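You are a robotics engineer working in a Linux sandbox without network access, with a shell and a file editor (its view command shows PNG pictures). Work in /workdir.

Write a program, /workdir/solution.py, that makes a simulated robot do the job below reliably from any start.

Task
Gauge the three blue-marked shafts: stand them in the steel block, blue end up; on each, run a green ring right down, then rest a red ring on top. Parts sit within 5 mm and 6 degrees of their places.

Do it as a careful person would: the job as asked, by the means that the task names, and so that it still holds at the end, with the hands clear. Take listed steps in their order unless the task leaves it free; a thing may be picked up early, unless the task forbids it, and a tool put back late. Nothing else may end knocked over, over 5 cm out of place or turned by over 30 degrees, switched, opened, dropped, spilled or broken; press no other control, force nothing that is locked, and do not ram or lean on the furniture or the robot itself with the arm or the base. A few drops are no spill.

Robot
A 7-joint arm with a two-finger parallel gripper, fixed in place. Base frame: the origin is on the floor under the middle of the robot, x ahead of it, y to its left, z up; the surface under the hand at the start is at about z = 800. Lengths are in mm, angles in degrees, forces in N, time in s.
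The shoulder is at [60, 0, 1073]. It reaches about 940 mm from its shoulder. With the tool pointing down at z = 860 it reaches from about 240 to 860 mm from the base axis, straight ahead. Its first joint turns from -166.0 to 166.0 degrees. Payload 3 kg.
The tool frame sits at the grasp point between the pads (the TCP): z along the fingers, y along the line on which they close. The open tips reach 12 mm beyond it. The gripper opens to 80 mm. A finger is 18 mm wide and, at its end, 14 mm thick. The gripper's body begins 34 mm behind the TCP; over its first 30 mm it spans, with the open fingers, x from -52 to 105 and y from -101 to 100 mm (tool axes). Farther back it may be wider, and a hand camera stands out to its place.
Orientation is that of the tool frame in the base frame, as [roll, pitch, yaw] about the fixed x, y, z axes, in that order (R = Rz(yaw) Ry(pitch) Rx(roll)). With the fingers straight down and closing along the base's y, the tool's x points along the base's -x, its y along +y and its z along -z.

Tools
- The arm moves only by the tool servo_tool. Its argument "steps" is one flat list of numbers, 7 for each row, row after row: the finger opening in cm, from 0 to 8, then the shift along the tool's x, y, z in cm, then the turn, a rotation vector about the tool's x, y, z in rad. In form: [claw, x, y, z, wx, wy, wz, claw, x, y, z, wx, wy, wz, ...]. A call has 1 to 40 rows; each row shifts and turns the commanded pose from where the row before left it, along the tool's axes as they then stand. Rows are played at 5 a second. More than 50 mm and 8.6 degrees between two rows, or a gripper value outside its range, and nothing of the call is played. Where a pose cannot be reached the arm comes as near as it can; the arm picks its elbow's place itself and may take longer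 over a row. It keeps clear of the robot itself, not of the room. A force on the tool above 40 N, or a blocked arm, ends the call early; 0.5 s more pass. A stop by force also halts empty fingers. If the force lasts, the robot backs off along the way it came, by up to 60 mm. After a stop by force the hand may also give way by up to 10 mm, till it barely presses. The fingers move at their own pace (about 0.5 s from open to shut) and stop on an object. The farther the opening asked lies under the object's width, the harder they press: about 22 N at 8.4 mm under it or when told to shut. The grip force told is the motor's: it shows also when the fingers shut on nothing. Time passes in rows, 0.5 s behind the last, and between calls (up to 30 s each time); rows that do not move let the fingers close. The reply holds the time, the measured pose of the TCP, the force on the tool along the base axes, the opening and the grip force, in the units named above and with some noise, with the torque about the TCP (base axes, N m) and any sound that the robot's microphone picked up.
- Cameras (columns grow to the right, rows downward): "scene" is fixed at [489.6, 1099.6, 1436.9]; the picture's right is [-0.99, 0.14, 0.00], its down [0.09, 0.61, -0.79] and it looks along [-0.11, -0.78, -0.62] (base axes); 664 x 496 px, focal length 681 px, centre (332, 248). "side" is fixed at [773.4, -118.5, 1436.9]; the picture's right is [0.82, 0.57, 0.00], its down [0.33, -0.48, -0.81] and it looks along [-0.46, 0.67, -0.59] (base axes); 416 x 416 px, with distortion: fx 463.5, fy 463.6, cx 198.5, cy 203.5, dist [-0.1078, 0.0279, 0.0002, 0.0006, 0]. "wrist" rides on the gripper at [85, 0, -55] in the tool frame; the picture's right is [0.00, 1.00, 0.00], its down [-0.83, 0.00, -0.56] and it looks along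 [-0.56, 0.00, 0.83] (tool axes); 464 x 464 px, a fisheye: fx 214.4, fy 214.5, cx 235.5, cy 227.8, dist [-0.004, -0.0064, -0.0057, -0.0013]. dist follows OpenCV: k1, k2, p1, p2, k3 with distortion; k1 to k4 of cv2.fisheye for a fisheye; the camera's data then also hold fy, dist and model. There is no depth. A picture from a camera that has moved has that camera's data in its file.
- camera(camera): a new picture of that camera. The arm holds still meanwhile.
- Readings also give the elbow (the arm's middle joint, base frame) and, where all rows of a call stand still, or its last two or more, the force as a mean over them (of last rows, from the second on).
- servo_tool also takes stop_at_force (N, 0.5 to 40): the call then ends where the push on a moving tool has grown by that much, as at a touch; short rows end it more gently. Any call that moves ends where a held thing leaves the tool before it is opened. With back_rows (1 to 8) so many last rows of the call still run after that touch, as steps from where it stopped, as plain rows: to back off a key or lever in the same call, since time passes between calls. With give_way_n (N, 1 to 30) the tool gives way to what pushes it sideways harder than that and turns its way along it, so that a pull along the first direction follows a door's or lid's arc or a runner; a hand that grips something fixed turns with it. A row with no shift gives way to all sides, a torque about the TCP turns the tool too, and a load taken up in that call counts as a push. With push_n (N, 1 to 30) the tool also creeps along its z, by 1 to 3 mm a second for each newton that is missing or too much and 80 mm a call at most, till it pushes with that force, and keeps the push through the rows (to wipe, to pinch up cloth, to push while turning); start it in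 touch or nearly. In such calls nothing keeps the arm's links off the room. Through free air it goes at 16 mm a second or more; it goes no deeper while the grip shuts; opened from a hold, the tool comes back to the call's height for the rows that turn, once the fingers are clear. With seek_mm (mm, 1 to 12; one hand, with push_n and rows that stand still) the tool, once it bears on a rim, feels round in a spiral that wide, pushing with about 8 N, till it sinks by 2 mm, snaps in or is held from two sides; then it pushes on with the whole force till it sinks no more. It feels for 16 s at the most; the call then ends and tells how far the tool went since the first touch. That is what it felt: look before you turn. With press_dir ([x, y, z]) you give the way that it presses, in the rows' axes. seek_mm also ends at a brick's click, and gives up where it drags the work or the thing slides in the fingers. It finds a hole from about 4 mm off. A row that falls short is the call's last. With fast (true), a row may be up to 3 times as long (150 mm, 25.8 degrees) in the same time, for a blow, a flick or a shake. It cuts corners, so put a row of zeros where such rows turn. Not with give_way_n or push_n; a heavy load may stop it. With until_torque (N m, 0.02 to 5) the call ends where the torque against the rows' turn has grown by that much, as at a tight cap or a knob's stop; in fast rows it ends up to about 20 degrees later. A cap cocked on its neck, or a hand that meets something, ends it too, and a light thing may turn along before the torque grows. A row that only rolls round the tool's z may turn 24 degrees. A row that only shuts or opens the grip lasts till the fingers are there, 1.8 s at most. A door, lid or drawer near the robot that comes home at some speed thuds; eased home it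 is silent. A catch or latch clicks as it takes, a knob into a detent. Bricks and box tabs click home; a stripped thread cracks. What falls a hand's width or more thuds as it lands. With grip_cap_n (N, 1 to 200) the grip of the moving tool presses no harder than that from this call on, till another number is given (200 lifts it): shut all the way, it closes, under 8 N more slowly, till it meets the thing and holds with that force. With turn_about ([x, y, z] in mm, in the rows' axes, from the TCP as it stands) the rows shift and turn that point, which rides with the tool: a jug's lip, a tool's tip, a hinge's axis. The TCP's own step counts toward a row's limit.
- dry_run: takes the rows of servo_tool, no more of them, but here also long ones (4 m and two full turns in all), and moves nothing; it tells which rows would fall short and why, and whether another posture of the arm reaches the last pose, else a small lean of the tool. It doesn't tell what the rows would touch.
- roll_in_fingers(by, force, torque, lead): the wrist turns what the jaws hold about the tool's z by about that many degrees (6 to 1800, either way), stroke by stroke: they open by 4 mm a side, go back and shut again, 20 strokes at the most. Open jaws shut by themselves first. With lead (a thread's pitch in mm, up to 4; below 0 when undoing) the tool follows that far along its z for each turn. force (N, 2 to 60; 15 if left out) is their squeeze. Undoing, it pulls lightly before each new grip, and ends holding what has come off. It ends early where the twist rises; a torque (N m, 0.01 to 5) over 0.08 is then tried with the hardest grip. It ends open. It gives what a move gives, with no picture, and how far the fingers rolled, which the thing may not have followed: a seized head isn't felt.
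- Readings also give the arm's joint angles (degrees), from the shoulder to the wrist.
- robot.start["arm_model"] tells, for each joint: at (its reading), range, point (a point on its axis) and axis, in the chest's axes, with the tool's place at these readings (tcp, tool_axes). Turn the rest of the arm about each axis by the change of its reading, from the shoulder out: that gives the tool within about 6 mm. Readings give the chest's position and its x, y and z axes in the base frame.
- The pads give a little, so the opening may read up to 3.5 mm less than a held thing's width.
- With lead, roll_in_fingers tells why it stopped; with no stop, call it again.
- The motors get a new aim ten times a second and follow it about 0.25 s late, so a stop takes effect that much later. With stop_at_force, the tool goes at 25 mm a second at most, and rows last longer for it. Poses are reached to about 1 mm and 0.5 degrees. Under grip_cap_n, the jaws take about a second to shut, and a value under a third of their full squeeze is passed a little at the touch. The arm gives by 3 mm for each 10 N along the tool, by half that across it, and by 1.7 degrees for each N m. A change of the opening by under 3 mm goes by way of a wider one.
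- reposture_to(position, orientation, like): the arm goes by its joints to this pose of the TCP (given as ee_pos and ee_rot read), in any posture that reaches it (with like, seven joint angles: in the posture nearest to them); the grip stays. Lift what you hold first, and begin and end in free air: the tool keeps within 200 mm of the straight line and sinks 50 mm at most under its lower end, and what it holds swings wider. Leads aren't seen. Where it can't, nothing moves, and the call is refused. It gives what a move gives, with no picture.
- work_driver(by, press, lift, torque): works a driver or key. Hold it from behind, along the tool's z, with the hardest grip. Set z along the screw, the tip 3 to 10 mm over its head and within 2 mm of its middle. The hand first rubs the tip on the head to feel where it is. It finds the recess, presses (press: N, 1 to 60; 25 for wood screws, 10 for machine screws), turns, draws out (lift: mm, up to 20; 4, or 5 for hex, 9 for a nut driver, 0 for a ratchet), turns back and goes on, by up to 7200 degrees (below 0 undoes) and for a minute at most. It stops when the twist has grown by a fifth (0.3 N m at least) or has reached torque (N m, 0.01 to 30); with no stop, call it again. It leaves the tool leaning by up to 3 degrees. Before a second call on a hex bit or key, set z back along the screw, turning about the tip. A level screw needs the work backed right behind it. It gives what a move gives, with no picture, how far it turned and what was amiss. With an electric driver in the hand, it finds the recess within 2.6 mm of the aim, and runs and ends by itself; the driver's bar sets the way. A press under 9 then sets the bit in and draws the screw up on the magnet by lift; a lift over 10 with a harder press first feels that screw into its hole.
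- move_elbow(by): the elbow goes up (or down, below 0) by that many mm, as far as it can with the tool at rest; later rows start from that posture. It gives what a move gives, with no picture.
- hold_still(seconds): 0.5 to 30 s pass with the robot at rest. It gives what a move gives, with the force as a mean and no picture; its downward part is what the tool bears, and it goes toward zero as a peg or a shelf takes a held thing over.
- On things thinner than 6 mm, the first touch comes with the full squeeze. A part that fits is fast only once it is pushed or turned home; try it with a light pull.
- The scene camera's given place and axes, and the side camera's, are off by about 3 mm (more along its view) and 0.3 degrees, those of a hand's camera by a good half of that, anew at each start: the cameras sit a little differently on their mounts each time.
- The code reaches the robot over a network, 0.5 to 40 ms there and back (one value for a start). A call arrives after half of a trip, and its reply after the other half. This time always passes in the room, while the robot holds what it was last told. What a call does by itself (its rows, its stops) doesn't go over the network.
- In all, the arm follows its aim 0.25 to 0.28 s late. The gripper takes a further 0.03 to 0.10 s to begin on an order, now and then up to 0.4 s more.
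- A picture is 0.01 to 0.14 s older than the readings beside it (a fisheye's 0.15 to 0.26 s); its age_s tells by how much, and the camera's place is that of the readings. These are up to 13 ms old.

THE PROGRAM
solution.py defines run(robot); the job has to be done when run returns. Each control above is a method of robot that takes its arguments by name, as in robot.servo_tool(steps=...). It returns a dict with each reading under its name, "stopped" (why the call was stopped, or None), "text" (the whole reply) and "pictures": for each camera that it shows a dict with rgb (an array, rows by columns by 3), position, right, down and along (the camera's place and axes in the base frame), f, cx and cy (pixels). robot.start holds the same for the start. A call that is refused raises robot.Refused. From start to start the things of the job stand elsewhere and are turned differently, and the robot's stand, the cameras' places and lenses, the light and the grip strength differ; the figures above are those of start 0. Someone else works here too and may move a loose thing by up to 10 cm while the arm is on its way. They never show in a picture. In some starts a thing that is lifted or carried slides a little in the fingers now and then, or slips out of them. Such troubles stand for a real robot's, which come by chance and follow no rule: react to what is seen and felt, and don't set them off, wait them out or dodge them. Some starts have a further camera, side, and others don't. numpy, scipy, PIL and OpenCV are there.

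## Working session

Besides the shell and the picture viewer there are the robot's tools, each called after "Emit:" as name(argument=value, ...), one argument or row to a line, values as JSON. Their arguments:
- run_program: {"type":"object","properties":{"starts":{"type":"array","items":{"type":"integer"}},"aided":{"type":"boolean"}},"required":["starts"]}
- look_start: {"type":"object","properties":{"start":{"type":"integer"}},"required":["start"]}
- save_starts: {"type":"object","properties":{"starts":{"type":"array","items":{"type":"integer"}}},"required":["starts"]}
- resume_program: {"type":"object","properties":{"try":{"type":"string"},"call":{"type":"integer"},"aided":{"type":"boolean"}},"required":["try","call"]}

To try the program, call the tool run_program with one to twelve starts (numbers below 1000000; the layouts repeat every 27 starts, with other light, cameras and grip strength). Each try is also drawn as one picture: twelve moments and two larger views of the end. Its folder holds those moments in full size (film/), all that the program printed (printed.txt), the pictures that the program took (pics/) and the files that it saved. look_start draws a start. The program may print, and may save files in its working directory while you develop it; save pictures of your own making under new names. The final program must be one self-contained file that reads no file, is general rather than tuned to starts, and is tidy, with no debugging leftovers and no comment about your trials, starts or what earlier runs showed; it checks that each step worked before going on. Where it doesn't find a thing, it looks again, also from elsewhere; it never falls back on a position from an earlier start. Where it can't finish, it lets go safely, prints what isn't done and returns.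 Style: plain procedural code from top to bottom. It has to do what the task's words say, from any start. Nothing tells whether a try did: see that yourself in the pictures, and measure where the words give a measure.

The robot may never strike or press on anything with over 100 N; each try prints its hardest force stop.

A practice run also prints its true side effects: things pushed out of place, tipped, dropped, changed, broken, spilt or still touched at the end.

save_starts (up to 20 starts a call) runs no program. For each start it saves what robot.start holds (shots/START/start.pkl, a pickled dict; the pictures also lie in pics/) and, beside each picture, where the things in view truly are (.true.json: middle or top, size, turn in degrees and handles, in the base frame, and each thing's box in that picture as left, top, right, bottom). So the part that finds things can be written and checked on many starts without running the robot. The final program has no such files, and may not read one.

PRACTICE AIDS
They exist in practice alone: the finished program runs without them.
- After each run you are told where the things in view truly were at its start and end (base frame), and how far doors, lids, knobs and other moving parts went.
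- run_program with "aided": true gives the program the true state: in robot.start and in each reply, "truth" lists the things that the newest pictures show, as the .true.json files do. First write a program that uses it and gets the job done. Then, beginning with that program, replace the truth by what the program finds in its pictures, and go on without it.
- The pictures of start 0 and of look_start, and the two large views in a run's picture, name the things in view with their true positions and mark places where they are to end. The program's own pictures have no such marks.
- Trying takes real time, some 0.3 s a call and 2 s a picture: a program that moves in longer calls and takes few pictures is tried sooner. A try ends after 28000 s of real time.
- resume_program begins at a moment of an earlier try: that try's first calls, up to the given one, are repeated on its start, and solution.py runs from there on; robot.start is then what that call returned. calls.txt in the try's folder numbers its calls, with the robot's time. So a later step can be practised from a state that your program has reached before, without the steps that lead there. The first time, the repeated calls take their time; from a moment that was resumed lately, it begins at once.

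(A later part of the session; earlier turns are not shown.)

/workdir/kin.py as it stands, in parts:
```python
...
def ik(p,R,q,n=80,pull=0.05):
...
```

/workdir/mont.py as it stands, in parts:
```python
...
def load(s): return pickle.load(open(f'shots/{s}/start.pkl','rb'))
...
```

View /workdir/v/z.png

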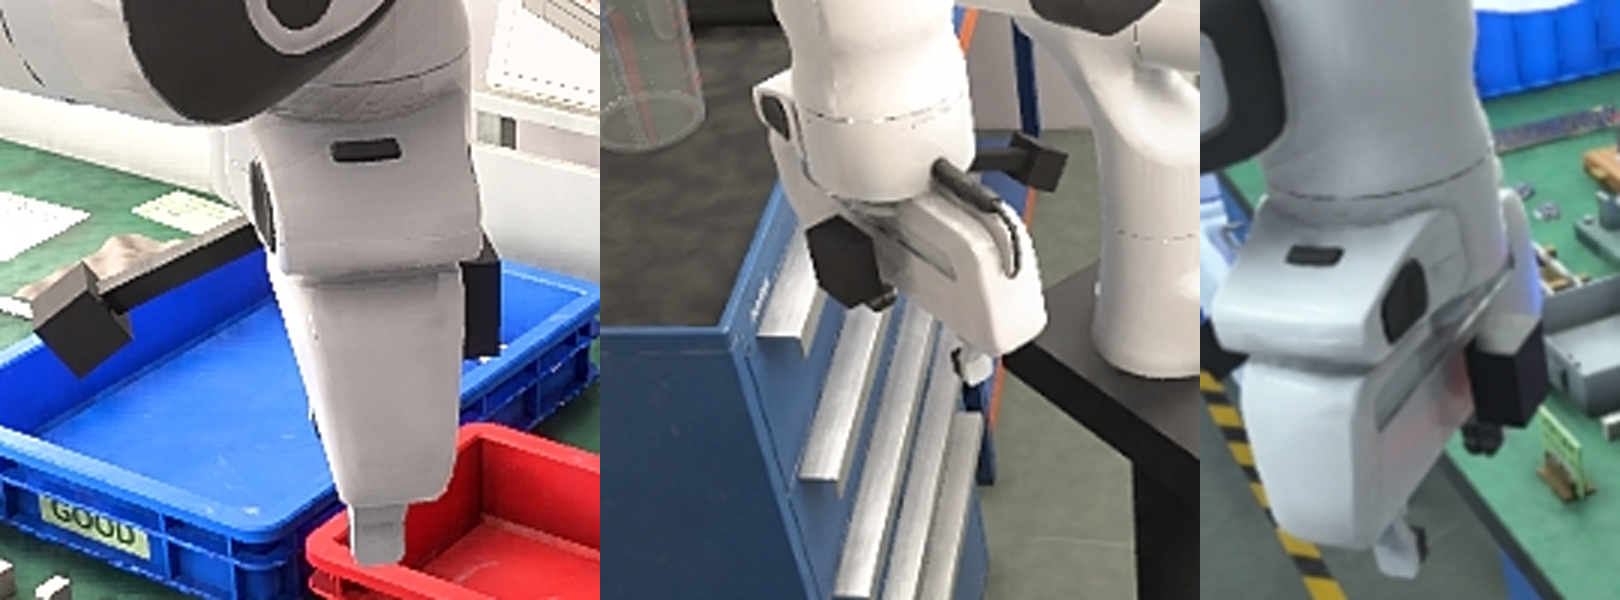

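```bash
cd /workdir; cat > xlib.py <<'E'
import numpy as np, cv2, pickle
from scipy.spatial.transform import Rotation as Rot
np.set_printoptions(suppress=True,precision=2,linewidth=200)
UP=np.array([0,0,1.])
S={}
def hv(a): return np.array([np.cos(np.radians(a)),np.sin(np.radians(a)),0])
def frame(head,tilt):
    h=hv(head); t=np.radians(tilt)
    z=h*np.sin(t)-UP*np.cos(t); x=-h*np.cos(t)-UP*np.sin(t)
    return np.c_[x,np.cross(z,x),z]
def note(r,tag=''):
    if 'ee_pos' in r:
        S['r']=r; S['p']=np.array(r['ee_pos'],float); S['R']=Rot.from_euler('xyz',r['ee_rot'],degrees=True).as_matrix()
        if tag is not None: print(tag,'t',r['time_s'],r['ee_pos'],r['ee_rot'],'F',r['wrist_force'],'T',r['torque'],'gap',r['finger_gap'],r['finger_force'],r['joint angles'],r['stopped'] or '', [ (k,r[k]) for k in r if k not in KNOWN])
    return r
KNOWN={'time_s','ee_pos','ee_rot','wrist_force','torque','finger_gap','finger_force','joint angles','stopped','text','pictures','elbow','chest position','chest axes','truth','arm_model'}
def init(robot):
    S['robot']=robot; S['g']=80; note(robot.start,'start')
def rows(poses,g):
    p,R=S['p'],S['R']; out=[]
    for q,Q in poses:
        out+= [g/10,*(R.T@(q-p)/10),*Rot.from_matrix(R.T@Q).as_rotvec()]; p,R=q,Q
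    return [float(a) for a in out]
def go(p=None,R=None,g=None,v=40,w=7,tag='',hold=0,**kw):
    p=S['p'] if p is None else np.array(p,float); R=S['R'] if R is None else R
    if g is not None: S['g']=g
    rv=Rot.from_matrix(S['R'].T@R).as_rotvec()
    n=int(max(1,np.ceil(np.linalg.norm(p-S['p'])/v),np.ceil(np.degrees(np.linalg.norm(rv))/w)))
    poses=[(S['p']+(p-S['p'])*k/n,S['R']@Rot.from_rotvec(rv*k/n).as_matrix()) for k in range(1,n+1)]+[(p,R)]*hold
    return play(poses,tag,**kw)
def play(poses,tag='',**kw):
    for i in range(0,len(poses),40):
        r=note(S['robot'].servo_tool(steps=rows(poses[i:i+40],S['g']),**kw),tag)
        if r['stopped']: break
    return r
def pic(name,cam='wrist'):
    r=S['robot'].camera(camera=cam); note(r,None); P=r['pictures'][cam]; P['p']=S['p']; P['R']=S['R']; P['truth']=r.get('truth')
    pickle.dump(P,open(name+'.pkl','wb')); return P
def things(r,name):
    t=r['truth']; t=t['things'] if isinstance(t,dict) else t
    return [x for x in t if x['name']==name]
E
cat > e1.py <<'E'
def run(robot):
    init(robot)
    print(type(robot.start['truth']))
    blk=np.array([515,543,838.]); sh=np.array([431,502,821.]); b=hv(139)
    r=go([430,460,1000],frame(45,0),tag='over'); print(r['text']); print(r['pictures'].keys()); pic('a0')
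    go(blk+[0,0,50],frame(45,0)); pic('a1')
    go(blk+[0,0,50],frame(135,0)); pic('a2')
    go(sh+b*110+[0,0,30],frame(49,0)); pic('a3')
    go(sh-b*110+[0,0,30],frame(49,0)); pic('a4')
    go([297,593,880],frame(49,0)); 
    go([297,593,825],frame(49,0)); pic('a5')
    go([297,593,900],frame(49,0)); 
    go(sh+[0,0,60],frame(139,-30),g=26); pic('a6')
    go(sh+[0,0,1],v=15,tag='down'); pic('a7')
    go(g=0,tag='close'); pic('a8')
    go(sh+[0,0,180],v=25,tag='lift',hold=3)
    go([380,400,1020],frame(45,60),tag='erect',hold=3); pic('a9'); pic('a9s','scene')
    go(blk+[0,0,145],tag='above',hold=3); pic('b0'); pic('b0s','scene')
    go(blk+[0,0,128],tag='near',hold=3); pic('b1')
E
cat xlib.py e1.py > solution.py
```

```text
(no output)
```

Emit:
run_program(
  starts=[2],
  aided=true,
)

```text
start 2: the program ran to its end; ended at 35 s after 29 calls; force stops 0; side effects: sample shaft is still touched; picture: runs/004_start2/film.png
truly, at the start (base frame, mm): blue-marked shaft middle [376.0, 444.0, 821.0], turned -41.0 degrees; blue-marked shaft middle [404.0, 473.0, 821.0], turned -41.0 degrees; blue-marked shaft middle [431.0, 502.0, 821.0], turned -41.0 degrees; green ring gauge middle [325.0, 682.0, 805.0], turned -108.0 degrees; green ring gauge middle [297.0, 593.0, 805.0], turned -133.0 degrees; green ring gauge middle [398.0, 633.0, 805.0], turned -65.0 degrees; red ring gauge middle [611.0, 335.0, 805.0], turned -84.0 degrees; red ring gauge middle [645.0, 384.0, 805.0], turned 115.0 degrees; red ring gauge middle [639.0, 263.0, 805.0], turned -123.0 degrees; long shaft rest middle [404.0, 473.0, 811.0], turned -41.0 degrees; gauge block middle [515.0, 543.0, 819.0], turned -45.0 degrees
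truly, at the end (base frame, mm): blue-marked shaft middle [376.0, 444.0, 821.0], turned -41.0 degrees; blue-marked shaft middle [404.0, 473.0, 821.0], turned -41.0 degrees; blue-marked shaft middle [515.0, 543.0, 966.0], turned 135.0 degrees; green ring gauge middle [325.0, 682.0, 805.0], turned -108.0 degrees; green ring gauge middle [297.0, 593.0, 805.0], turned -133.0 degrees; green ring gauge middle [398.0, 633.0, 805.0], turned -65.0 degrees; red ring gauge middle [611.0, 335.0, 805.0], turned -84.0 degrees; red ring gauge middle [645.0, 384.0, 805.0], turned 115.0 degrees; red ring gauge middle [639.0, 263.0, 805.0], turned -123.0 degrees; gauge block middle [515.0, 543.0, 819.0], turned -45.0 degrees; long shaft rest middle [404.0, 473.0, 811.0], turned -41.0 degrees; reject crate middle [572.0, 729.0, 837.0], turned -45.0 degrees; idle roller middle [765.0, 468.0, 850.0], turned to 0.0 degrees (shut 0.0, open 360.0); power key of the roller stand middle [744.0, 447.0, 821.0], slid to -0.0 (shut 0.0, open 2.0); driven roller middle [784.0, 487.0, 850.0], turned to 0.0 degrees (shut 0.0, open 360.0); notched comb middle [284.0, 741.0, 811.0], turned -45.0 degrees
truly, parts that move: power key of the roller stand slides from 0 (shut) to 2 (open) mm: -0 at the start, -0 to -0 on the way, -0 at the end; idle roller turns from 0 (shut) to 360 (open) degrees: 0 at the start, 0 to 0 on the way, 0 at the end; driven roller turns from 0 (shut) to 360 (open) degrees: 0 at the start, 0 to 0 on the way, 0 at the end; right bench drawer slides from 0 (shut) to 340 (open) mm: 0 at the start, 0 to 0 on the way, 0 at the end
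.7, 30.7, 11.4, 110.5, -8.7, 39.6, 0.2]  [("joints allow a turn about the tool's z of", [160.0, -240.0])]
 t 14.2 [300.9, 592.5, 878.1] [-179.5, -0.3, -131.3] F [0.3, -0.3, -1.0] T [0.03, 0.05, -0.01] gap 79.9 0.2 [54.9, 30.6, 14.2, 106.4, -10.8, 44.8, 26.1]  [("joints allow a turn about the tool's z of", [130.0, -260.0])]
 t 15.2 [295.6, 590.9, 825.0] [179.8, 0.2, -130.7] F [0.8, -0.1, 0.9] T [0.0, 0.01, -0.02] gap 79.9 0.1 [55.5, 35.7, 13.3, 107.4, -12.3, 38.1, 26.7]  [("joints allow a turn about the tool's z of", [130.0, -260.0])]
 t 16.2 [296.2, 592.1, 900.6] [180.0, 0.0, -131.2] F [0.3, -0.7, -0.3] T [-0.03, 0.04, -0.01] gap 79.9 0.0 [54.2, 28.0, 15.2, 107.1, -9.9, 46.2, 25.8]  [("joints allow a turn about the tool's z of", [130.0, -260.0])]
 t 19.6 [432.7, 506.0, 880.4] [179.7, -29.8, -40.4] F [0.0, 0.5, 0.0] T [0.02, 0.02, 0.0] gap 25.6 0.0 [47.0, 32.6, 15.2, 102.9, -44.0, 60.8, -51.7]  [("joints allow a turn about the tool's z of", [180.0, -160.0])]
down t 21.0 [431.5, 501.9, 820.4] [179.8, -29.9, -40.6] F [-0.2, -0.1, -0.9] T [-0.01, 0.01, -0.04] gap 25.6 0.0 [47.9, 38.5, 13.5, 102.6, -47.3, 56.5, -47.4]  [("joints allow a turn about the tool's z of", [220.0, -170.0])]
close t 22.0 [431.0, 502.4, 820.6] [179.8, -29.9, -40.6] F [-1.3, 1.3, 0.6] T [-0.03, -0.01, 0.04] gap 9.7 26.0 [47.9, 38.5, 13.6, 102.6, -47.3, 56.5, -47.4]  [('mean force', [-0.04, 0.1, 0.48]), ("joints allow a turn about the tool's z of", [220.0, -170.0])]
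lift t 24.8 [429.3, 501.7, 1001.9] [179.8, -29.9, -40.6] F [-1.0, 0.2, -1.0] T [0.0, -0.02, 0.02] gap 9.7 26.4 [45.4, 21.6, 18.2, 101.6, -38.0, 70.7, -59.4]  [('mean force', [-0.2, 0.02, -1.06]), ("joints allow a turn about the tool's z of", [180.0, -150.0])]
erect t 31.1 [382.7, 400.0, 1021.1] [-179.5, 59.8, -134.5] F [0.8, -0.4, -1.3] T [0.01, 0.0, -0.03] gap 9.6 26.5 [-51.9, 63.6, 98.5, 151.7, -136.0, 49.3, 89.8]  [('mean force', [-0.14, 0.01, -1.06]), ("joints allow a turn about the tool's z of", [50.0, -360.0])]
above t 33.4 [514.5, 540.8, 981.4] [-179.5, 59.8, -134.5] F [0.5, -0.1, -1.5] T [0.05, -0.03, 0.02] gap 9.6 26.0 [-19.7, 69.6, 79.9, 114.6, -138.9, 43.6, 83.1]  [('mean force', [0.43, 0.5, -1.5]), ("joints allow a turn about the tool's z of", [50.0, -360.0])]
near t 34.8 [515.3, 543.2, 967.1] [179.8, 60.2, -135.1] F [0.1, -0.4, -2.0] T [0.0, 0.03, 0.04] gap 9.6 25.9 [-18.9, 70.9, 78.6, 114.0, -141.5, 43.4, 84.6]  [('mean force', [-0.09, -0.15, -1.18]), ("joints allow a turn about the tool's z of", [50.0, -360.0])]
```

```bash
cd /workdir; ls runs/004_start2 runs/004_start2/*/ | head -70 | tr '\n' ' '; head -c 2500 runs/004_start2/printed.txt; cat > view.py <<'E'
import sys,pickle,cv2,numpy as np
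d=sys.argv[1]; sc=float(sys.argv[2]); n=int(sys.argv[3]); ims=[]
for a in sys.argv[4:]:
    nm,*c=a.split(':')
    im=pickle.load(open(f'{d}/{nm}.pkl','rb'))['rgb'][:,:,::-1]
    if c: x,y,w=map(int,c[0].split(',')); im=im[y:y+w,x:x+w]
    W=int(464*sc); im=cv2.resize(im,(W,W),interpolation=cv2.INTER_CUBIC); cv2.putText(im,nm,(5,22),0,0.7,(0,255,255),2); ims.append(im)
while len(ims)%n: ims.append(ims[0]*0)
cv2.imwrite('v/z.png',np.vstack([np.hstack(ims[i:i+n]) for i in range(0,len(ims),n)]))
E
python3 view.py runs/004_start2 1.1 3 a0 a1 a3 a4 a5 a7 a8 b0 b1
```

```text
runs/004_start2: a0.pkl a1.pkl a2.pkl a3.pkl a4.pkl a5.pkl a6.pkl a7.pkl a8.pkl a9.pkl a9s.pkl b0.pkl b0s.pkl b1.pkl calls.txt film film.png pics printed.txt solution.py  runs/004_start2/film/: 00_0s.png 01_7s.png 02_7s.png 03_12s.png 04_20s.png 05_25s.png 06_25s.png 07_31s.png 08_31s.png 09_33s.png 10_33s.png 11_35s.png  runs/004_start2/pics/: 000_scene.json 000_scene.png 000_side.json 000_side.png 000_wrist.json 000_wrist.png 002_wrist.json 002_wrist.png 004_wrist.json 004_wrist.png 007_wrist.json 007_wrist.png 009_wrist.json 009_wrist.png 012_wrist.json 012_wrist.png 015_wrist.json 015_wrist.png 019_wrist.json 019_wrist.png 021_wrist.json 021_wrist.png 023_wrist.json 023_wrist.png 028_wrist.json 028_wrist.png 029_scene.json 029_scene.png 031_wrist.json 031_wrist.png 032_scene.json 032_scene.png 034_wrist.json start t 0.0 [440.3, 203.6, 1068.2] [-180.0, 0.0, 180.0] F [-0.5, 0.2, 0.2] T [0.01, -0.01, 0.04] gap 79.9 0.1 [26.4, -19.8, 1.6, 140.2, 0.6, 59.6, 27.6]  []
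<class 'list'>
over t 2.1 [430.9, 458.3, 1001.2] [-180.0, 0.2, -135.0] F [-0.7, -0.2, 0.5] T [0.0, -0.02, 0.02] gap 79.9 0.1 [38.1, 11.4, 13.4, 114.9, -3.3, 53.8, 8.2]  [("joints allow a turn about the tool's z of", [110.0, -220.0])]
time_s: 2.1
ee_pos: [430.9, 458.3, 1001.2]
ee_rot: [-180.0, 0.2, -135.0]
wrist_force: [-0.7, -0.2, 0.5]
torque: [0.0, -0.02, 0.02]
finger_gap: 79.9
finger_force: 0.1
joint angles: [38.1, 11.4, 13.4, 114.9, -3.3, 53.8, 8.2]
elbow: [157.5, 102.1, 1366.2]
joints allow a turn about the tool's z of: [110.0, -220.0]
chest position: [0.0, -0.1, 1073.0]
chest axes: [[1.0, 0.0001, 0.0], [-0.0001, 1.0, 0.0], [0.0, 0.0, 1.0]]
dict_keys([])
 t 4.0 [513.6, 547.3, 887.0] [-180.0, -0.2, -135.1] F [0.6, -0.1, 0.3] T [-0.03, 0.01, 0.0] gap 79.9 0.1 [41.5, 41.0, 11.0, 86.6, -8.9, 53.6, 10.3]  [("joints allow a turn about the tool's z of", [130.0, -240.0])]
 t 7.2 [513.4, 540.6, 887.9] [179.7, 0.1, -44.7] F [0.0, 0.2, 0.0] T [-0.01, -0.01, 0.0] gap 79.9 0.1 [28.4, 43.0, 27.1, 87.7, -22.2, 55.0, -73.2]  [("joints allow a turn about the tool's z of", [220.0, -150.0])]
 t 10.4 [349.1, 573.7, 850.2] [-179.9, 0.4, -131.3] F [-0.6, -0.3, 0.4] T [0.02, -0.04, -0.02] gap 79.9 0.0 [50.8, 33.6, 13.4, 106.4, -11.6, 40.9, 22.0]  [("joints allow a turn about the tool's z of", [130.0, -260.0])]
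 t 12.2 [511.7, 431.4, 852.2] [179.7, 0.0, -130.9] F [0.0, 1.4, -0.6] T [-0.05, 0.01, -0.04] gap 79.9 0.1 [32.7, 30.7, 11.4, 110.5, -8.7, 39.6, 0.2]  [("joints allow a turn about the tool's z of", [160.0, -240.0])]
 t 14.2 [300.9, 592.5, 878.1] [-179.5, -0.3, -131.3] F [0.3, -0.3, -1.0] T [0.03, 0.05, -0.01] gap 79.9 0.2 [54.9, 30.6, 14.2, 106.4, -10.8, 44.8, 26.1]  [("joints allow a turn about the tool's z of", [130.0, -260.0])]
 t 15.2 [295.6, 590.9, 825.0] [179.8, 0.2, -130.7] F [0.8, -0.1, 0.9] T [0.0, 0.01, -0.02] gap 79.9 0.1 [55.5, 35.7, 13.3, 107.4, -12.3, 38.1, 26.7]  [("joints allow a turn about the tool's z of", [130.0, -260.0])]
 t 16.2 [296.2, 592.1, 900.6] [180.0, 0.0, -131.2] F [0.3, -0.7, -0.3] T [-0.03, 0.04, -0.01] gap 79.9 0.0 [54.2, 28.0, 15.2, 107.1, -9.9, 46.2, 25.8]  [("joints allow a turn about the tool's z of", [130.0, -260.0])]
 t 19.6 [432.7, 506.0, 880.4] [179.7, -29.8, -40.4] F [0.0, 0.5, 0.0] T [0.02, 0.02, 0.0] gap 25.6 0.0 [47.0, 32.6, 15.2, 102.9, -44.0, 60.8, -51.7]  [("joints allo
```

View /workdir/v/z.png

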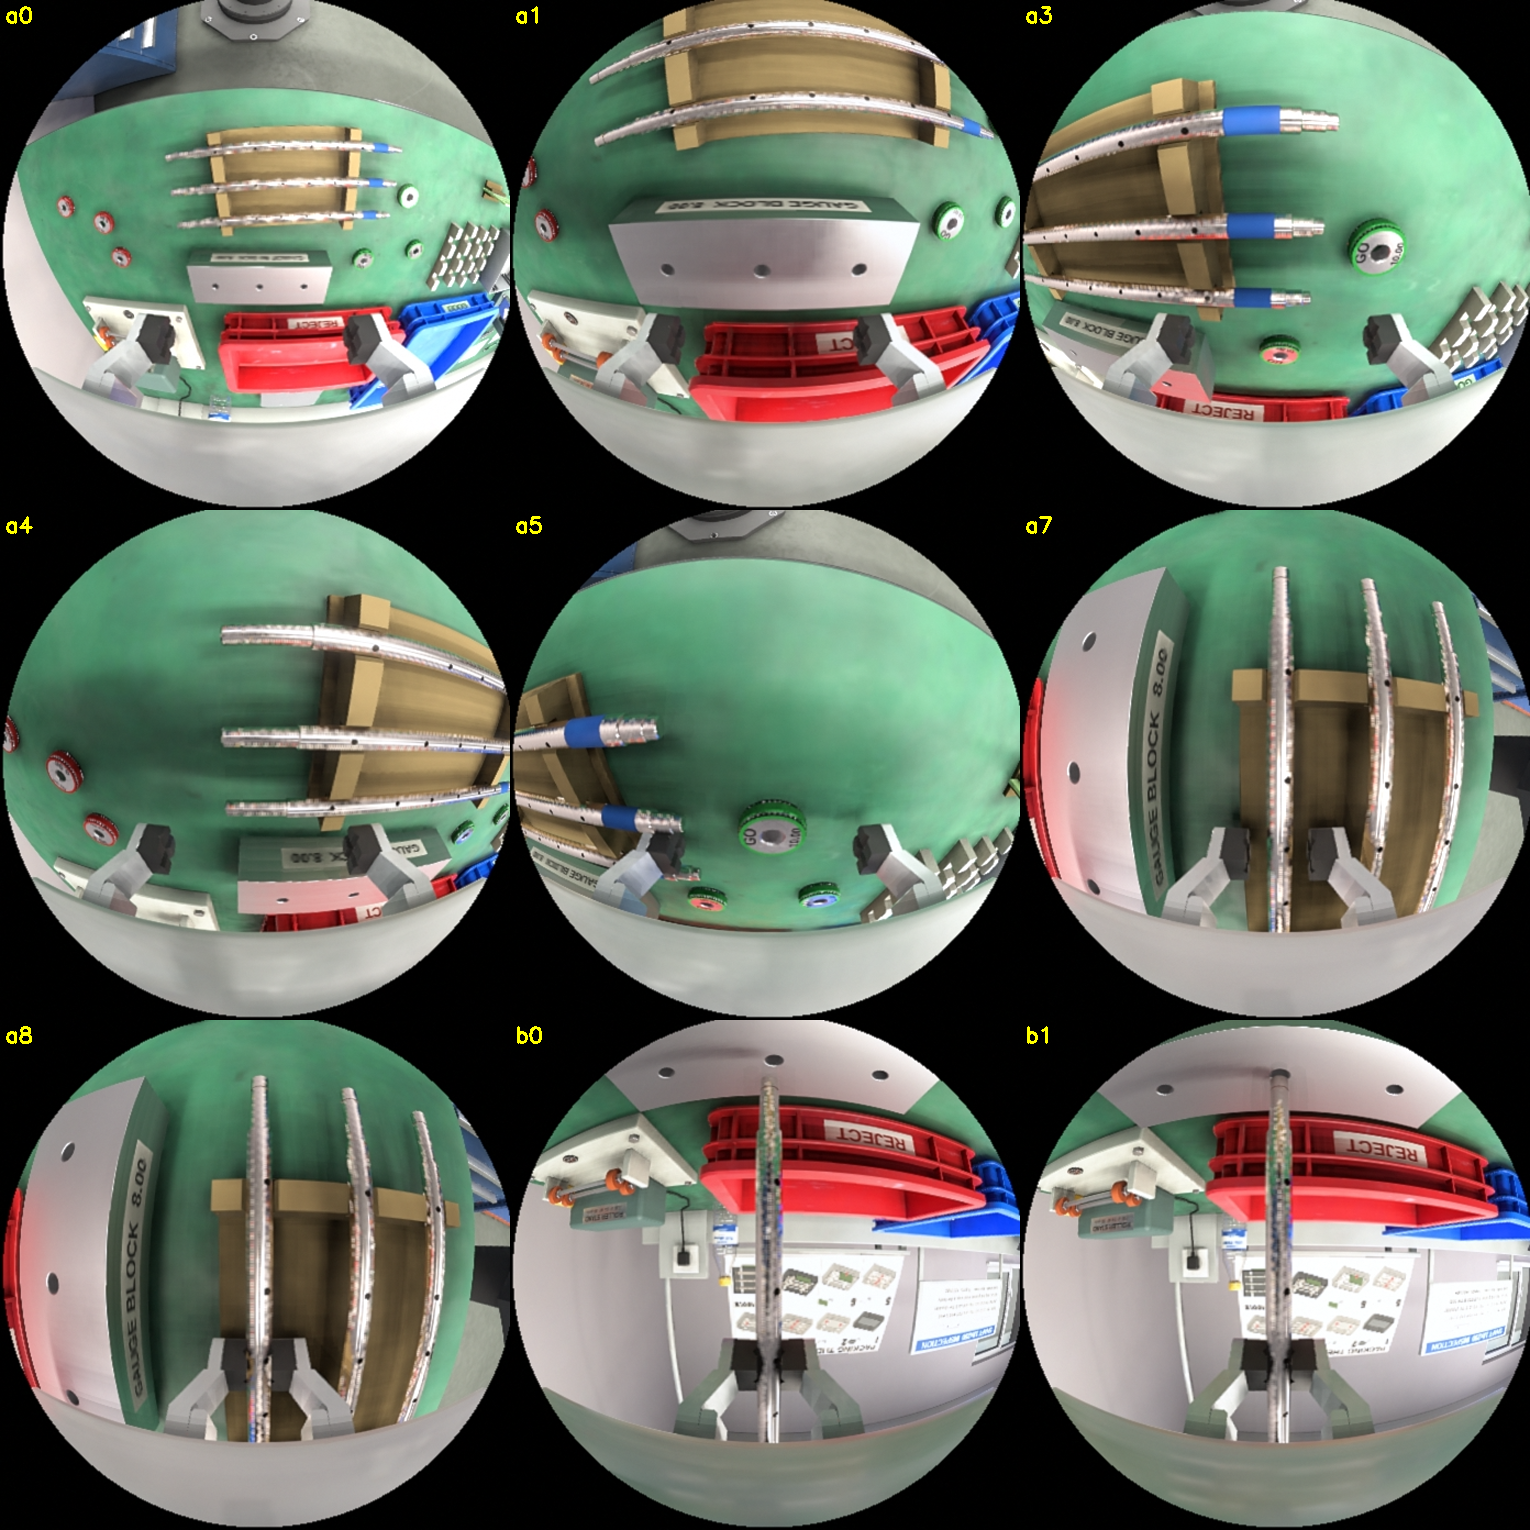

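```bash
cd /workdir; cat > vis0.py <<'E'
import numpy as np, cv2, pickle
np.set_printoptions(suppress=True,precision=2,linewidth=200)
def hv(a): return np.array([np.cos(np.radians(a)),np.sin(np.radians(a)),0])
def project(P,X):
    A=np.array([P['right'],P['down'],P['along']]); c=(np.asarray(X,float)-P['position'])@A.T
    x,y,z=c[...,0],c[...,1],c[...,2]
    if P.get('model')=='fisheye':
        r=np.hypot(x,y)+1e-9; t=np.arctan2(r,z); k=P['dist']; t2=t*t
        s=t*(1+t2*(k[0]+t2*(k[1]+t2*(k[2]+t2*k[3]))))/r; u,v=x*s,y*s
    else:
        u,v=x/z,y/z
        if 'dist' in P:
            k=P['dist']; r2=u*u+v*v; s=1+r2*(k[0]+r2*(k[1]+r2*k[4]))
            u,v=u*s+2*k[2]*u*v+k[3]*(r2+2*u*u), v*s+k[2]*(r2+2*v*v)+2*k[3]*u*v
    return np.stack([P['f']*u+P['cx'],P.get('fy',P['f'])*v+P['cy']],-1)
def ortho(P,c,a,b,ha,hb,res):
    i=np.arange(-ha,ha+1e-6,res); j=np.arange(-hb,hb+1e-6,res)
    X=np.asarray(c,float)+i[None,:,None]*a+j[:,None,None]*b
    uv=project(P,X).astype(np.float32)
    return cv2.remap(P['rgb'],uv[...,0],uv[...,1],cv2.INTER_CUBIC)
def grid(im,ha,hb,res,step=10):
    im=im.copy()
    for t in np.arange(-(ha//step)*step,ha+1,step):
        x=int(round((t+ha)/res)); cv2.line(im,(x,0),(x,12),(255,255,0),1); cv2.line(im,(x,im.shape[0]-12),(x,im.shape[0]),(255,255,0),1); cv2.putText(im,'%d'%t,(x-8,24),0,0.35,(255,255,0))
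    for t in np.arange(-(hb//step)*step,hb+1,step):
        y=int(round((t+hb)/res)); cv2.line(im,(0,y),(12,y),(255,255,0),1);cv2.line(im,(im.shape[1]-12,y),(im.shape[1],y),(255,255,0),1)
    return im
def L(d,n): return pickle.load(open(f'{d}/{n}.pkl','rb'))
def show(ims,f='v/z.png'):
    W=max(i.shape[1] for i in ims); cv2.imwrite(f,np.vstack([np.pad(i,((0,2),(0,W-i.shape[1]),(0,0))) for i in ims])[:,:,::-1])
E
python3 - <<'E'
from vis0 import *
d='runs/004_start2'; b=hv(139); n=hv(49)
s=np.array([404,473,821.])
ims=[]
ims.append(grid(ortho(L(d,'a3'),s+b*100-n*40,b,n,50,12,0.07),50,12,0.07,5))
ims.append(grid(ortho(L(d,'a4'),s-b*100-n*40,b,n,50,12,0.07),50,12,0.07,5))
ims.append(grid(ortho(L(d,'a1'),[515,543,838],hv(135),hv(45),100,20,0.14),100,20,0.14,5))
z=cv2.resize(L(d,'a5')['rgb'][250:380,90:390],None,fx=4.7,fy=4.7,interpolation=cv2.INTER_CUBIC)
ims.append(z)
show(ims)
for nm in ['a0','a1','a2','a3','a5','b0']:
    P=L(d,nm); print(nm,P['R'].T@(P['position']-P['p']),(P['R'].T@P['along']).round(4).tolist(),(P['R'].T@P['right']).round(4).tolist(),P['p'],P['age_s'])
E
```

```text
a0 [ 85.8   -0.14 -54.3 ] [-0.5617, -0.001, 0.8274] [-0.0016, 1.0, 0.0001] [ 430.9  458.3 1001.2] 0.227
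a1 [ 85.75  -0.01 -54.4 ] [-0.5609, -0.0012, 0.8279] [-0.0018, 1.0, 0.0003] [513.6 547.3 887. ] 0.238
a2 [ 85.18   1.01 -54.14] [-0.5609, -0.0006, 0.8279] [-0.0014, 1.0, -0.0003] [513.4 540.6 887.9] 0.227
a3 [ 85.9    0.38 -54.4 ] [-0.5619, -0.0011, 0.8271] [-0.0002, 1.0, 0.0014] [349.1 573.7 850.2] 0.239
a5 [ 85.62   0.12 -54.6 ] [-0.5609, -0.001, 0.8279] [-0.0012, 1.0, 0.0003] [295.6 590.9 825. ] 0.232
b0 [ 85.83  -0.11 -55.43] [-0.5619, -0.0012, 0.8272] [0.0001, 1.0, 0.0016] [514.5 540.8 981.4] 0.215
```

View /workdir/v/z.png

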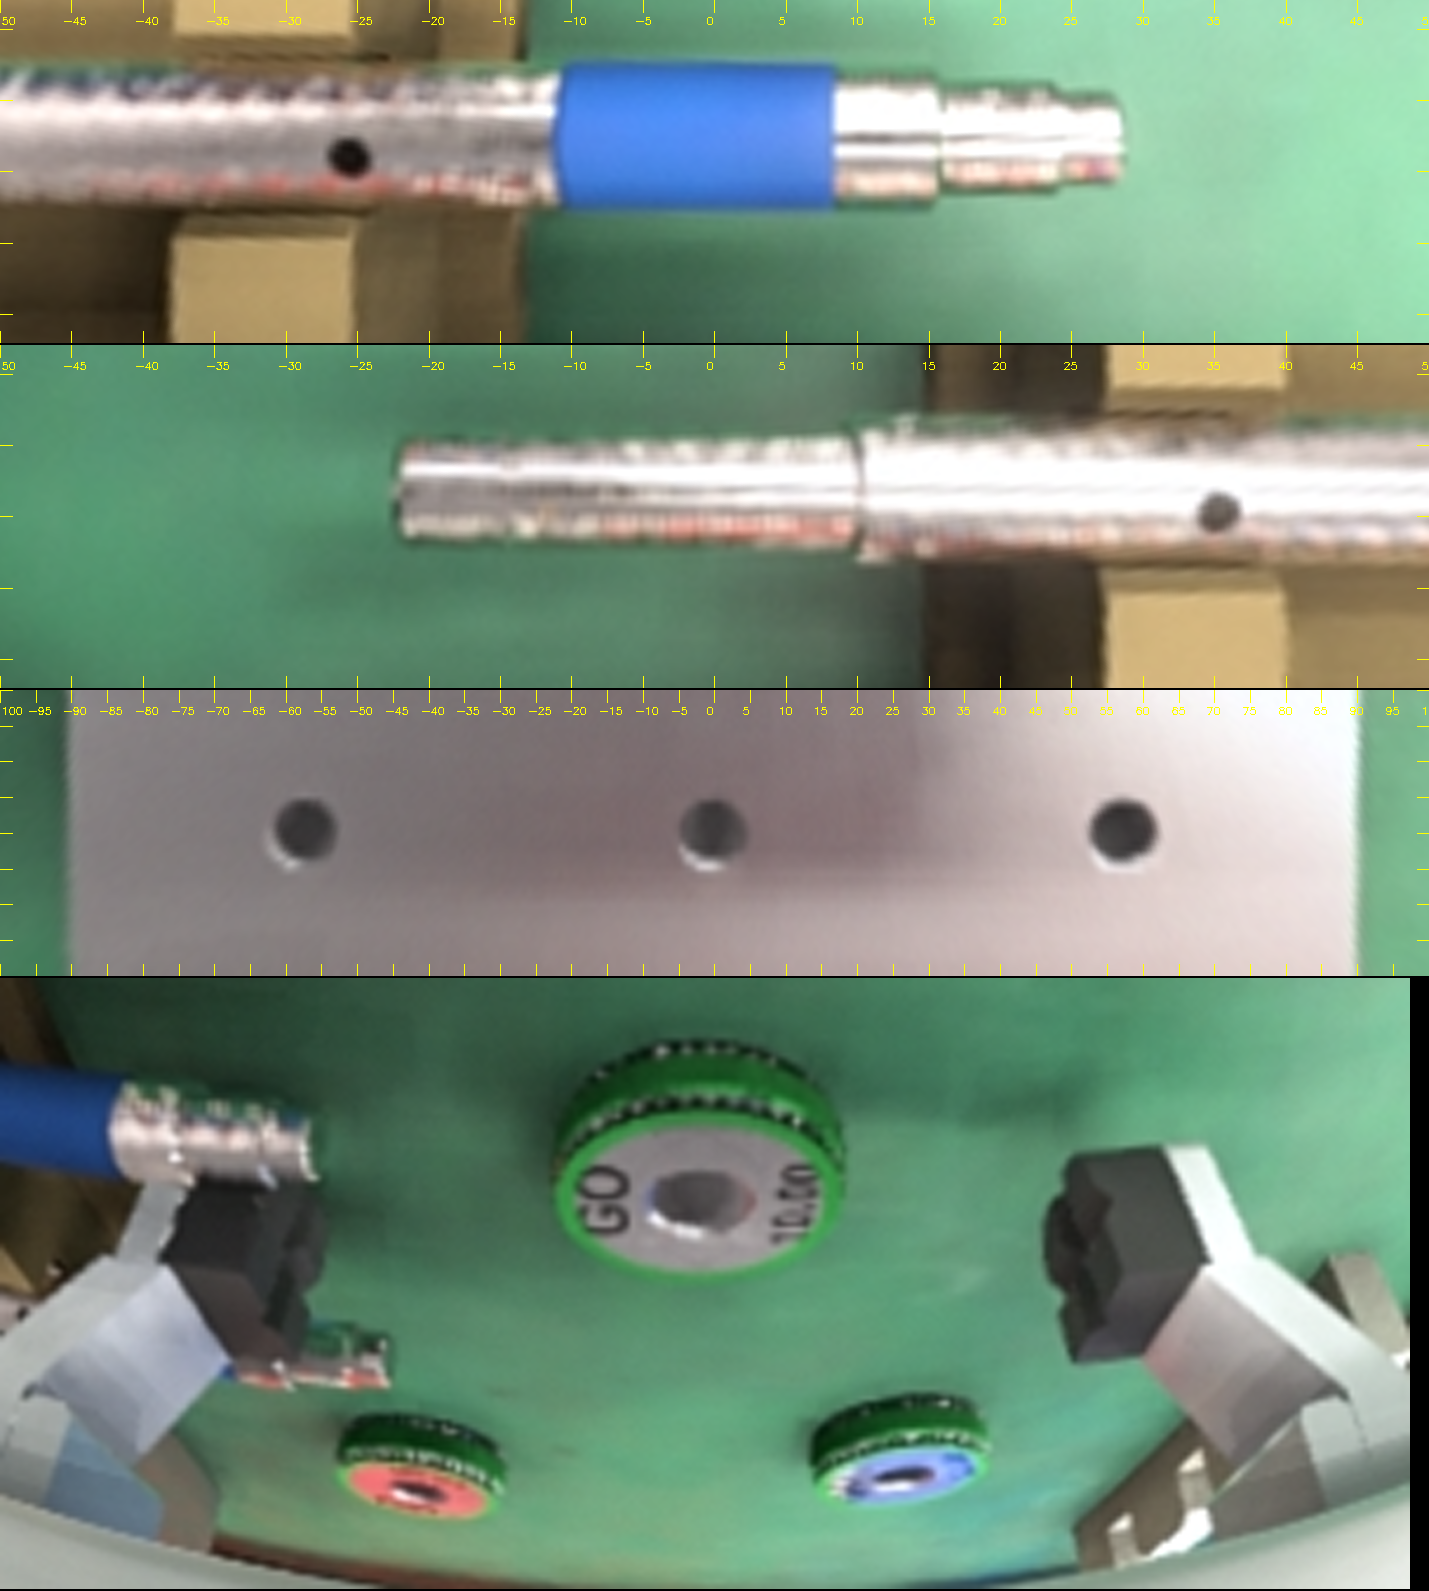

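```bash
cd /workdir; cat > k2.py <<'E'
from kin import *
def fr(head,tilt):
    h=np.array([np.cos(np.radians(head)),np.sin(np.radians(head)),0]); t=np.radians(tilt); Z=np.array([0,0,1.])
    z=h*np.sin(t)-Z*np.cos(t); x=-h*np.cos(t)-Z*np.sin(t)
    return np.c_[x,np.cross(z,x),z]
if __name__=='__main__':
  for blk in [(420,380),(479,437),(444,543),(515,543),(621,508),(650,600)]:
    for th in [52,60]:
        s=''
        for z in [875,930,990,1050,1100]:
            q,e,ps=ik(np.array([*blk,z]),fr(45,th),[45,20,0,110,0,20,0],pull=0)
            s+=' | %d q4 %3.0f q6 %3.0f q3 %3.0f e%.0f'%(z,q[3],q[5],q[2],e)
        print(blk,th,s)
E
python3 k2.py; python3 - <<'E'
import json,glob,numpy as np
for s in range(40):
    th={}
    for f in glob.glob(f'/workdir/shots/{s}/pics/*.true.json'):
        for t in json.load(open(f))['things']: th[(t['name'],tuple(t['centre']))]=t
    b=[t for k,t in th.items() if k[0]=='gauge block']
    if b and s<27:
        c=np.array(b[0]['centre'][:2]); A=np.array([[1,1],[-1,1]])/2**.5
        print(s,(A@c).round(), *[ (k[0][:3],(A@(np.array(k[1][:2])-c)).round().astype(int).tolist()) for k in th if 'ring' in k[0] or 'rest' in k[0]])
E
```

```text
(420, 380) 52  | 875 q4 154 q6 -33 q3  -6 e170 | 930 q4 156 q6 -33 q3  -7 e93 | 990 q4 157 q6 -33 q3  -9 e0 | 1050 q4 157 q6 -22 q3   2 e0 | 1100 q4 155 q6 -12 q3   8 e0
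(420, 380) 60  | 875 q4 157 q6 -33 q3  -8 e298 | 930 q4 158 q6 -33 q3  -8 e221 | 990 q4 159 q6 -33 q3  -8 e126 | 1050 q4 158 q6 -33 q3  -6 e24 | 1100 q4 158 q6 -26 q3   5 e0
(479, 437) 52  | 875 q4 138 q6 -33 q3  -4 e81 | 930 q4 140 q6 -33 q3  -4 e21 | 990 q4 142 q6 -27 q3  -6 e0 | 1050 q4 142 q6 -18 q3  -7 e0 | 1100 q4 139 q6 -10 q3  26 e0
(479, 437) 60  | 875 q4 139 q6 -33 q3  -6 e198 | 930 q4 142 q6 -33 q3  -6 e138 | 990 q4 143 q6 -33 q3  -6 e64 | 1050 q4 143 q6 -31 q3  -8 e0 | 1100 q4 143 q6 -24 q3  -6 e0
(444, 543) 52  | 875 q4 126 q6 -33 q3 -23 e0 | 930 q4 129 q6 -27 q3 -28 e0 | 990 q4 130 q6 -20 q3 -37 e0 | 1050 q4 129 q6 -13 q3 -51 e0 | 1100 q4 124 q6  -4 q3 -50 e0
(444, 543) 60  | 875 q4 126 q6 -33 q3 -34 e92 | 930 q4 129 q6 -33 q3 -32 e49 | 990 q4 131 q6 -32 q3 -32 e0 | 1050 q4 131 q6 -25 q3 -42 e0 | 1100 q4 131 q6 -18 q3 -60 e0
(515, 543) 52  | 875 q4 117 q6 -29 q3 -13 e0 | 930 q4 120 q6 -24 q3 -15 e0 | 990 q4 121 q6 -18 q3 -18 e0 | 1050 q4 121 q6 -11 q3 -22 e0 | 1100 q4 119 q6  -5 q3 -22 e0
(515, 543) 60  | 875 q4 116 q6 -33 q3 -17 e66 | 930 q4 120 q6 -33 q3 -16 e24 | 990 q4 122 q6 -30 q3 -20 e0 | 1050 q4 122 q6 -23 q3 -24 e0 | 1100 q4 122 q6 -17 q3 -29 e0
(621, 508) 52  | 875 q4 106 q6 -24 q3   7 e0 | 930 q4 108 q6 -19 q3   8 e0 | 990 q4 110 q6 -14 q3   9 e0 | 1050 q4 110 q6  -7 q3   9 e0 | 1100 q4 108 q6  -1 q3   8 e0
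(621, 508) 60  | 875 q4 105 q6 -33 q3   8 e13 | 930 q4 108 q6 -30 q3   9 e0 | 990 q4 111 q6 -25 q3  10 e0 | 1050 q4 111 q6 -19 q3  12 e0 | 1100 q4 111 q6 -13 q3  13 e0
(650, 600) 52  | 875 q4  81 q6 -11 q3  -1 e0 | 930 q4  85 q6  -8 q3  -1 e0 | 990 q4  87 q6  -3 q3  -1 e0 | 1050 q4  86 q6   2 q3  -1 e0 | 1100 q4  85 q6   8 q3  -1 e0
(650, 600) 60  | 875 q4  81 q6 -22 q3  -1 e0 | 930 q4  85 q6 -19 q3  -1 e0 | 990 q4  88 q6 -15 q3  -1 e0 | 1050 q4  89 q6  -9 q3  -1 e0 | 1100 q4  88 q6  -5 q3  -1 e0
0 [748.  20.] ('gre', [-52, 207]) ('gre', [-122, 205]) ('gre', [-203, 216]) ('red', [-58, -150]) ('red', [-72, 102]) ('red', [37, -184]) ('lon', [-114, -18])
2 [748.  20.] ('gre', [-36, 233]) ('gre', [-119, 190]) ('gre', [-19, 146]) ('red', [-79, -215]) ('red', [-21, -204]) ('red', [-110, -286]) ('lon', [-128, 29])
3 [747.  70.] ('gre', [-26, 151]) ('gre', [-81, 174]) ('gre', [-65, 236]) ('red', [-2, -146]) ('red', [28, -239]) ('red', [-94, -264]) ('lon', [-137, -4])
4 [698.  21.] ('gre', [-82, 219]) ('gre', [-154, 181]) ('gre', [30, 191]) ('red', [-209, 169]) ('red', [-154, -182]) ('red', [-7, -181]) ('lon', [-128, -1])
6 [747. -80.] ('gre', [-113, 259]) ('gre', [-178, 170]) ('gre', [35, 168]) ('red', [28, -178]) ('red', [-50, -223]) ('red', [-160, -221]) ('lon', [-127, 0])
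7 [648. -30.] ('gre', [-95, 86]) ('gre', [-83, 169]) ('gre', [-123, 242]) ('red', [-110, -320]) ('red', [-16, -150]) ('red', [44, -150]) ('lon', [-148, -84])
9 [798.  70.] ('gre', [-179, 170]) ('gre', [-59, 162]) ('gre', [4, 204]) ('red', [-78, -177]) ('red', [28, -144]) ('red', [-42, -286]) ('lon', [-116, -8])
12 [798.  70.] ('gre', [35, 161]) ('gre', [-79, 209]) ('gre', [6, 254]) ('red', [-161, -260]) ('red', [18, -132]) ('red', [-154, -127]) ('lon', [-146, 47])
18 [748.  20.] ('gre', [7, 212]) ('gre', [20, 134]) ('gre', [-178, 232]) ('red', [-112, -109]) ('red', [-164, -209]) ('red', [23, -221]) ('lon', [-154, 57])
20 [798. -80.] ('gre', [30, 157]) ('gre', [-141, 209]) ('gre', [-1, 262]) ('red', [-6, -274]) ('red', [-33, -165]) ('red', [-158, -245]) ('lon', [-128, 23])
21 [698.  70.] ('gre', [-62, -199]) ('gre', [-126, 163]) ('gre', [-88, 233]) ('red', [-11, -137]) ('red', [-71, -280]) ('red', [-154, -182]) ('lon', [-123, -14])
23 [698. -30.] ('gre', [-122, 198]) ('gre', [-103, 119]) ('gre', [-8, 204]) ('red', [-21, -166]) ('red', [-81, -260]) ('red', [-13, -227]) ('lon', [-129, 4])
```

```bash
cd /workdir; sed -i "s/'chest axes','truth','arm_model'}/'chest axes','truth','arm_model',\"joints allow a turn about the tool's z of\"}/" xlib.py; cat > e2.py <<'E'
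def hold(s=0.5,tag='hold'): return note(S['robot'].hold_still(seconds=s),tag)
def fine(p,R,tag='fine'):
    for k in range(2):
        go(p,R,hold=2,tag=tag)
def run(robot):
    init(robot)
    blk=np.array([515,543.4,838.]); sh=np.array([431,502,821.]); b=hv(139)
    go(sh+[0,0,80],frame(139,-36),g=26); hold(); hold()
    r=robot.camera(camera='wrist'); print(r['text'])
    p=S['p'].copy()
    go(p+[0.5,0,0],hold=2,tag='x+.5'); go(S['p']+[0.5,0,0],hold=2,tag='x+.5'); go(S['p']+[-1,0,0],hold=2,tag='x-1'); go(S['p']+[0,0,-0.5],hold=2,tag='z-.5'); go(S['p'],hold=2,tag='0')
    go(sh+[0,0,25],frame(139,-36),hold=2)
    go(sh+[0,0,1],frame(139,-36),v=15,hold=2,tag='down')
    go(g=0,tag='close')
    go(sh+[0,0,190],v=25,tag='lift')
    go([470,500,1020],frame(45,54),tag='erect',hold=2)
    fine(blk+[0,0,129],frame(45,54)); pic('b0')
    go(S['p']+[0,0,-45],v=3,tag='insert',stop_at_force=6); pic('b1'); hold()
    print(things(S['r'],'blue-marked shaft') if 'truth' in S['r'] else None)
    go(g=30,tag='open'); P=pic('b2'); print([t for t in P['truth'] if 'marked' in t['name']])
    go(S['p']-hv(45)*50+[0,0,50],hold=1); go(S['p']+[0,0,100]); 
    g=np.array([297,593,805.])
    go([g[0],g[1],1000],frame(45,0),g=50); go(g+[0,0,40],hold=2); go(g+[0,0,8.5],frame(45,0),v=15,hold=2); pic('c0')
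    go(g=0,tag='close'); pic('c1')
    go([g[0],g[1],1090]); pic('c2')
    go([blk[0],blk[1],1090],hold=2); pic('c3')
    fine([blk[0],blk[1],1070],frame(45,0)); pic('c4')
    go(S['p']+[0,0,-42],v=3,tag='thread',stop_at_force=6); pic('c5'); hold()
    r=go(g=50,tag='open'); print(r['text']); hold(2); pic('c6'); P=pic('c7','scene');print([t for t in P['truth'] if 'green' in t['name']])
    go(S['p']+[0,0,70])
    g=np.array([611,335,805.])
    go([g[0],g[1],1090],frame(45,0),g=50); go(g+[0,0,40],hold=2); go(g+[0,0,8.5],frame(45,0),v=15,hold=2); pic('d0')
    go(g=0,tag='close'); pic('d1')
    go([g[0],g[1],1090]); 
    go([blk[0],blk[1],1090],hold=2); pic('d3')
    fine([blk[0],blk[1],1070],frame(45,0)); pic('d4')
    go(S['p']+[0,0,-42],v=3,tag='thread',stop_at_force=4); pic('d5'); hold()
    r=go(g=50,tag='open'); hold(1); pic('d6')
    go(S['p']+[0,0,70]);P=pic('d7','scene');print([t for t in P['truth'] if 'ring' in t['name'] or 'marked' in t['name']])
E
cat xlib.py e2.py > solution.py
```

```text
(no output)
```

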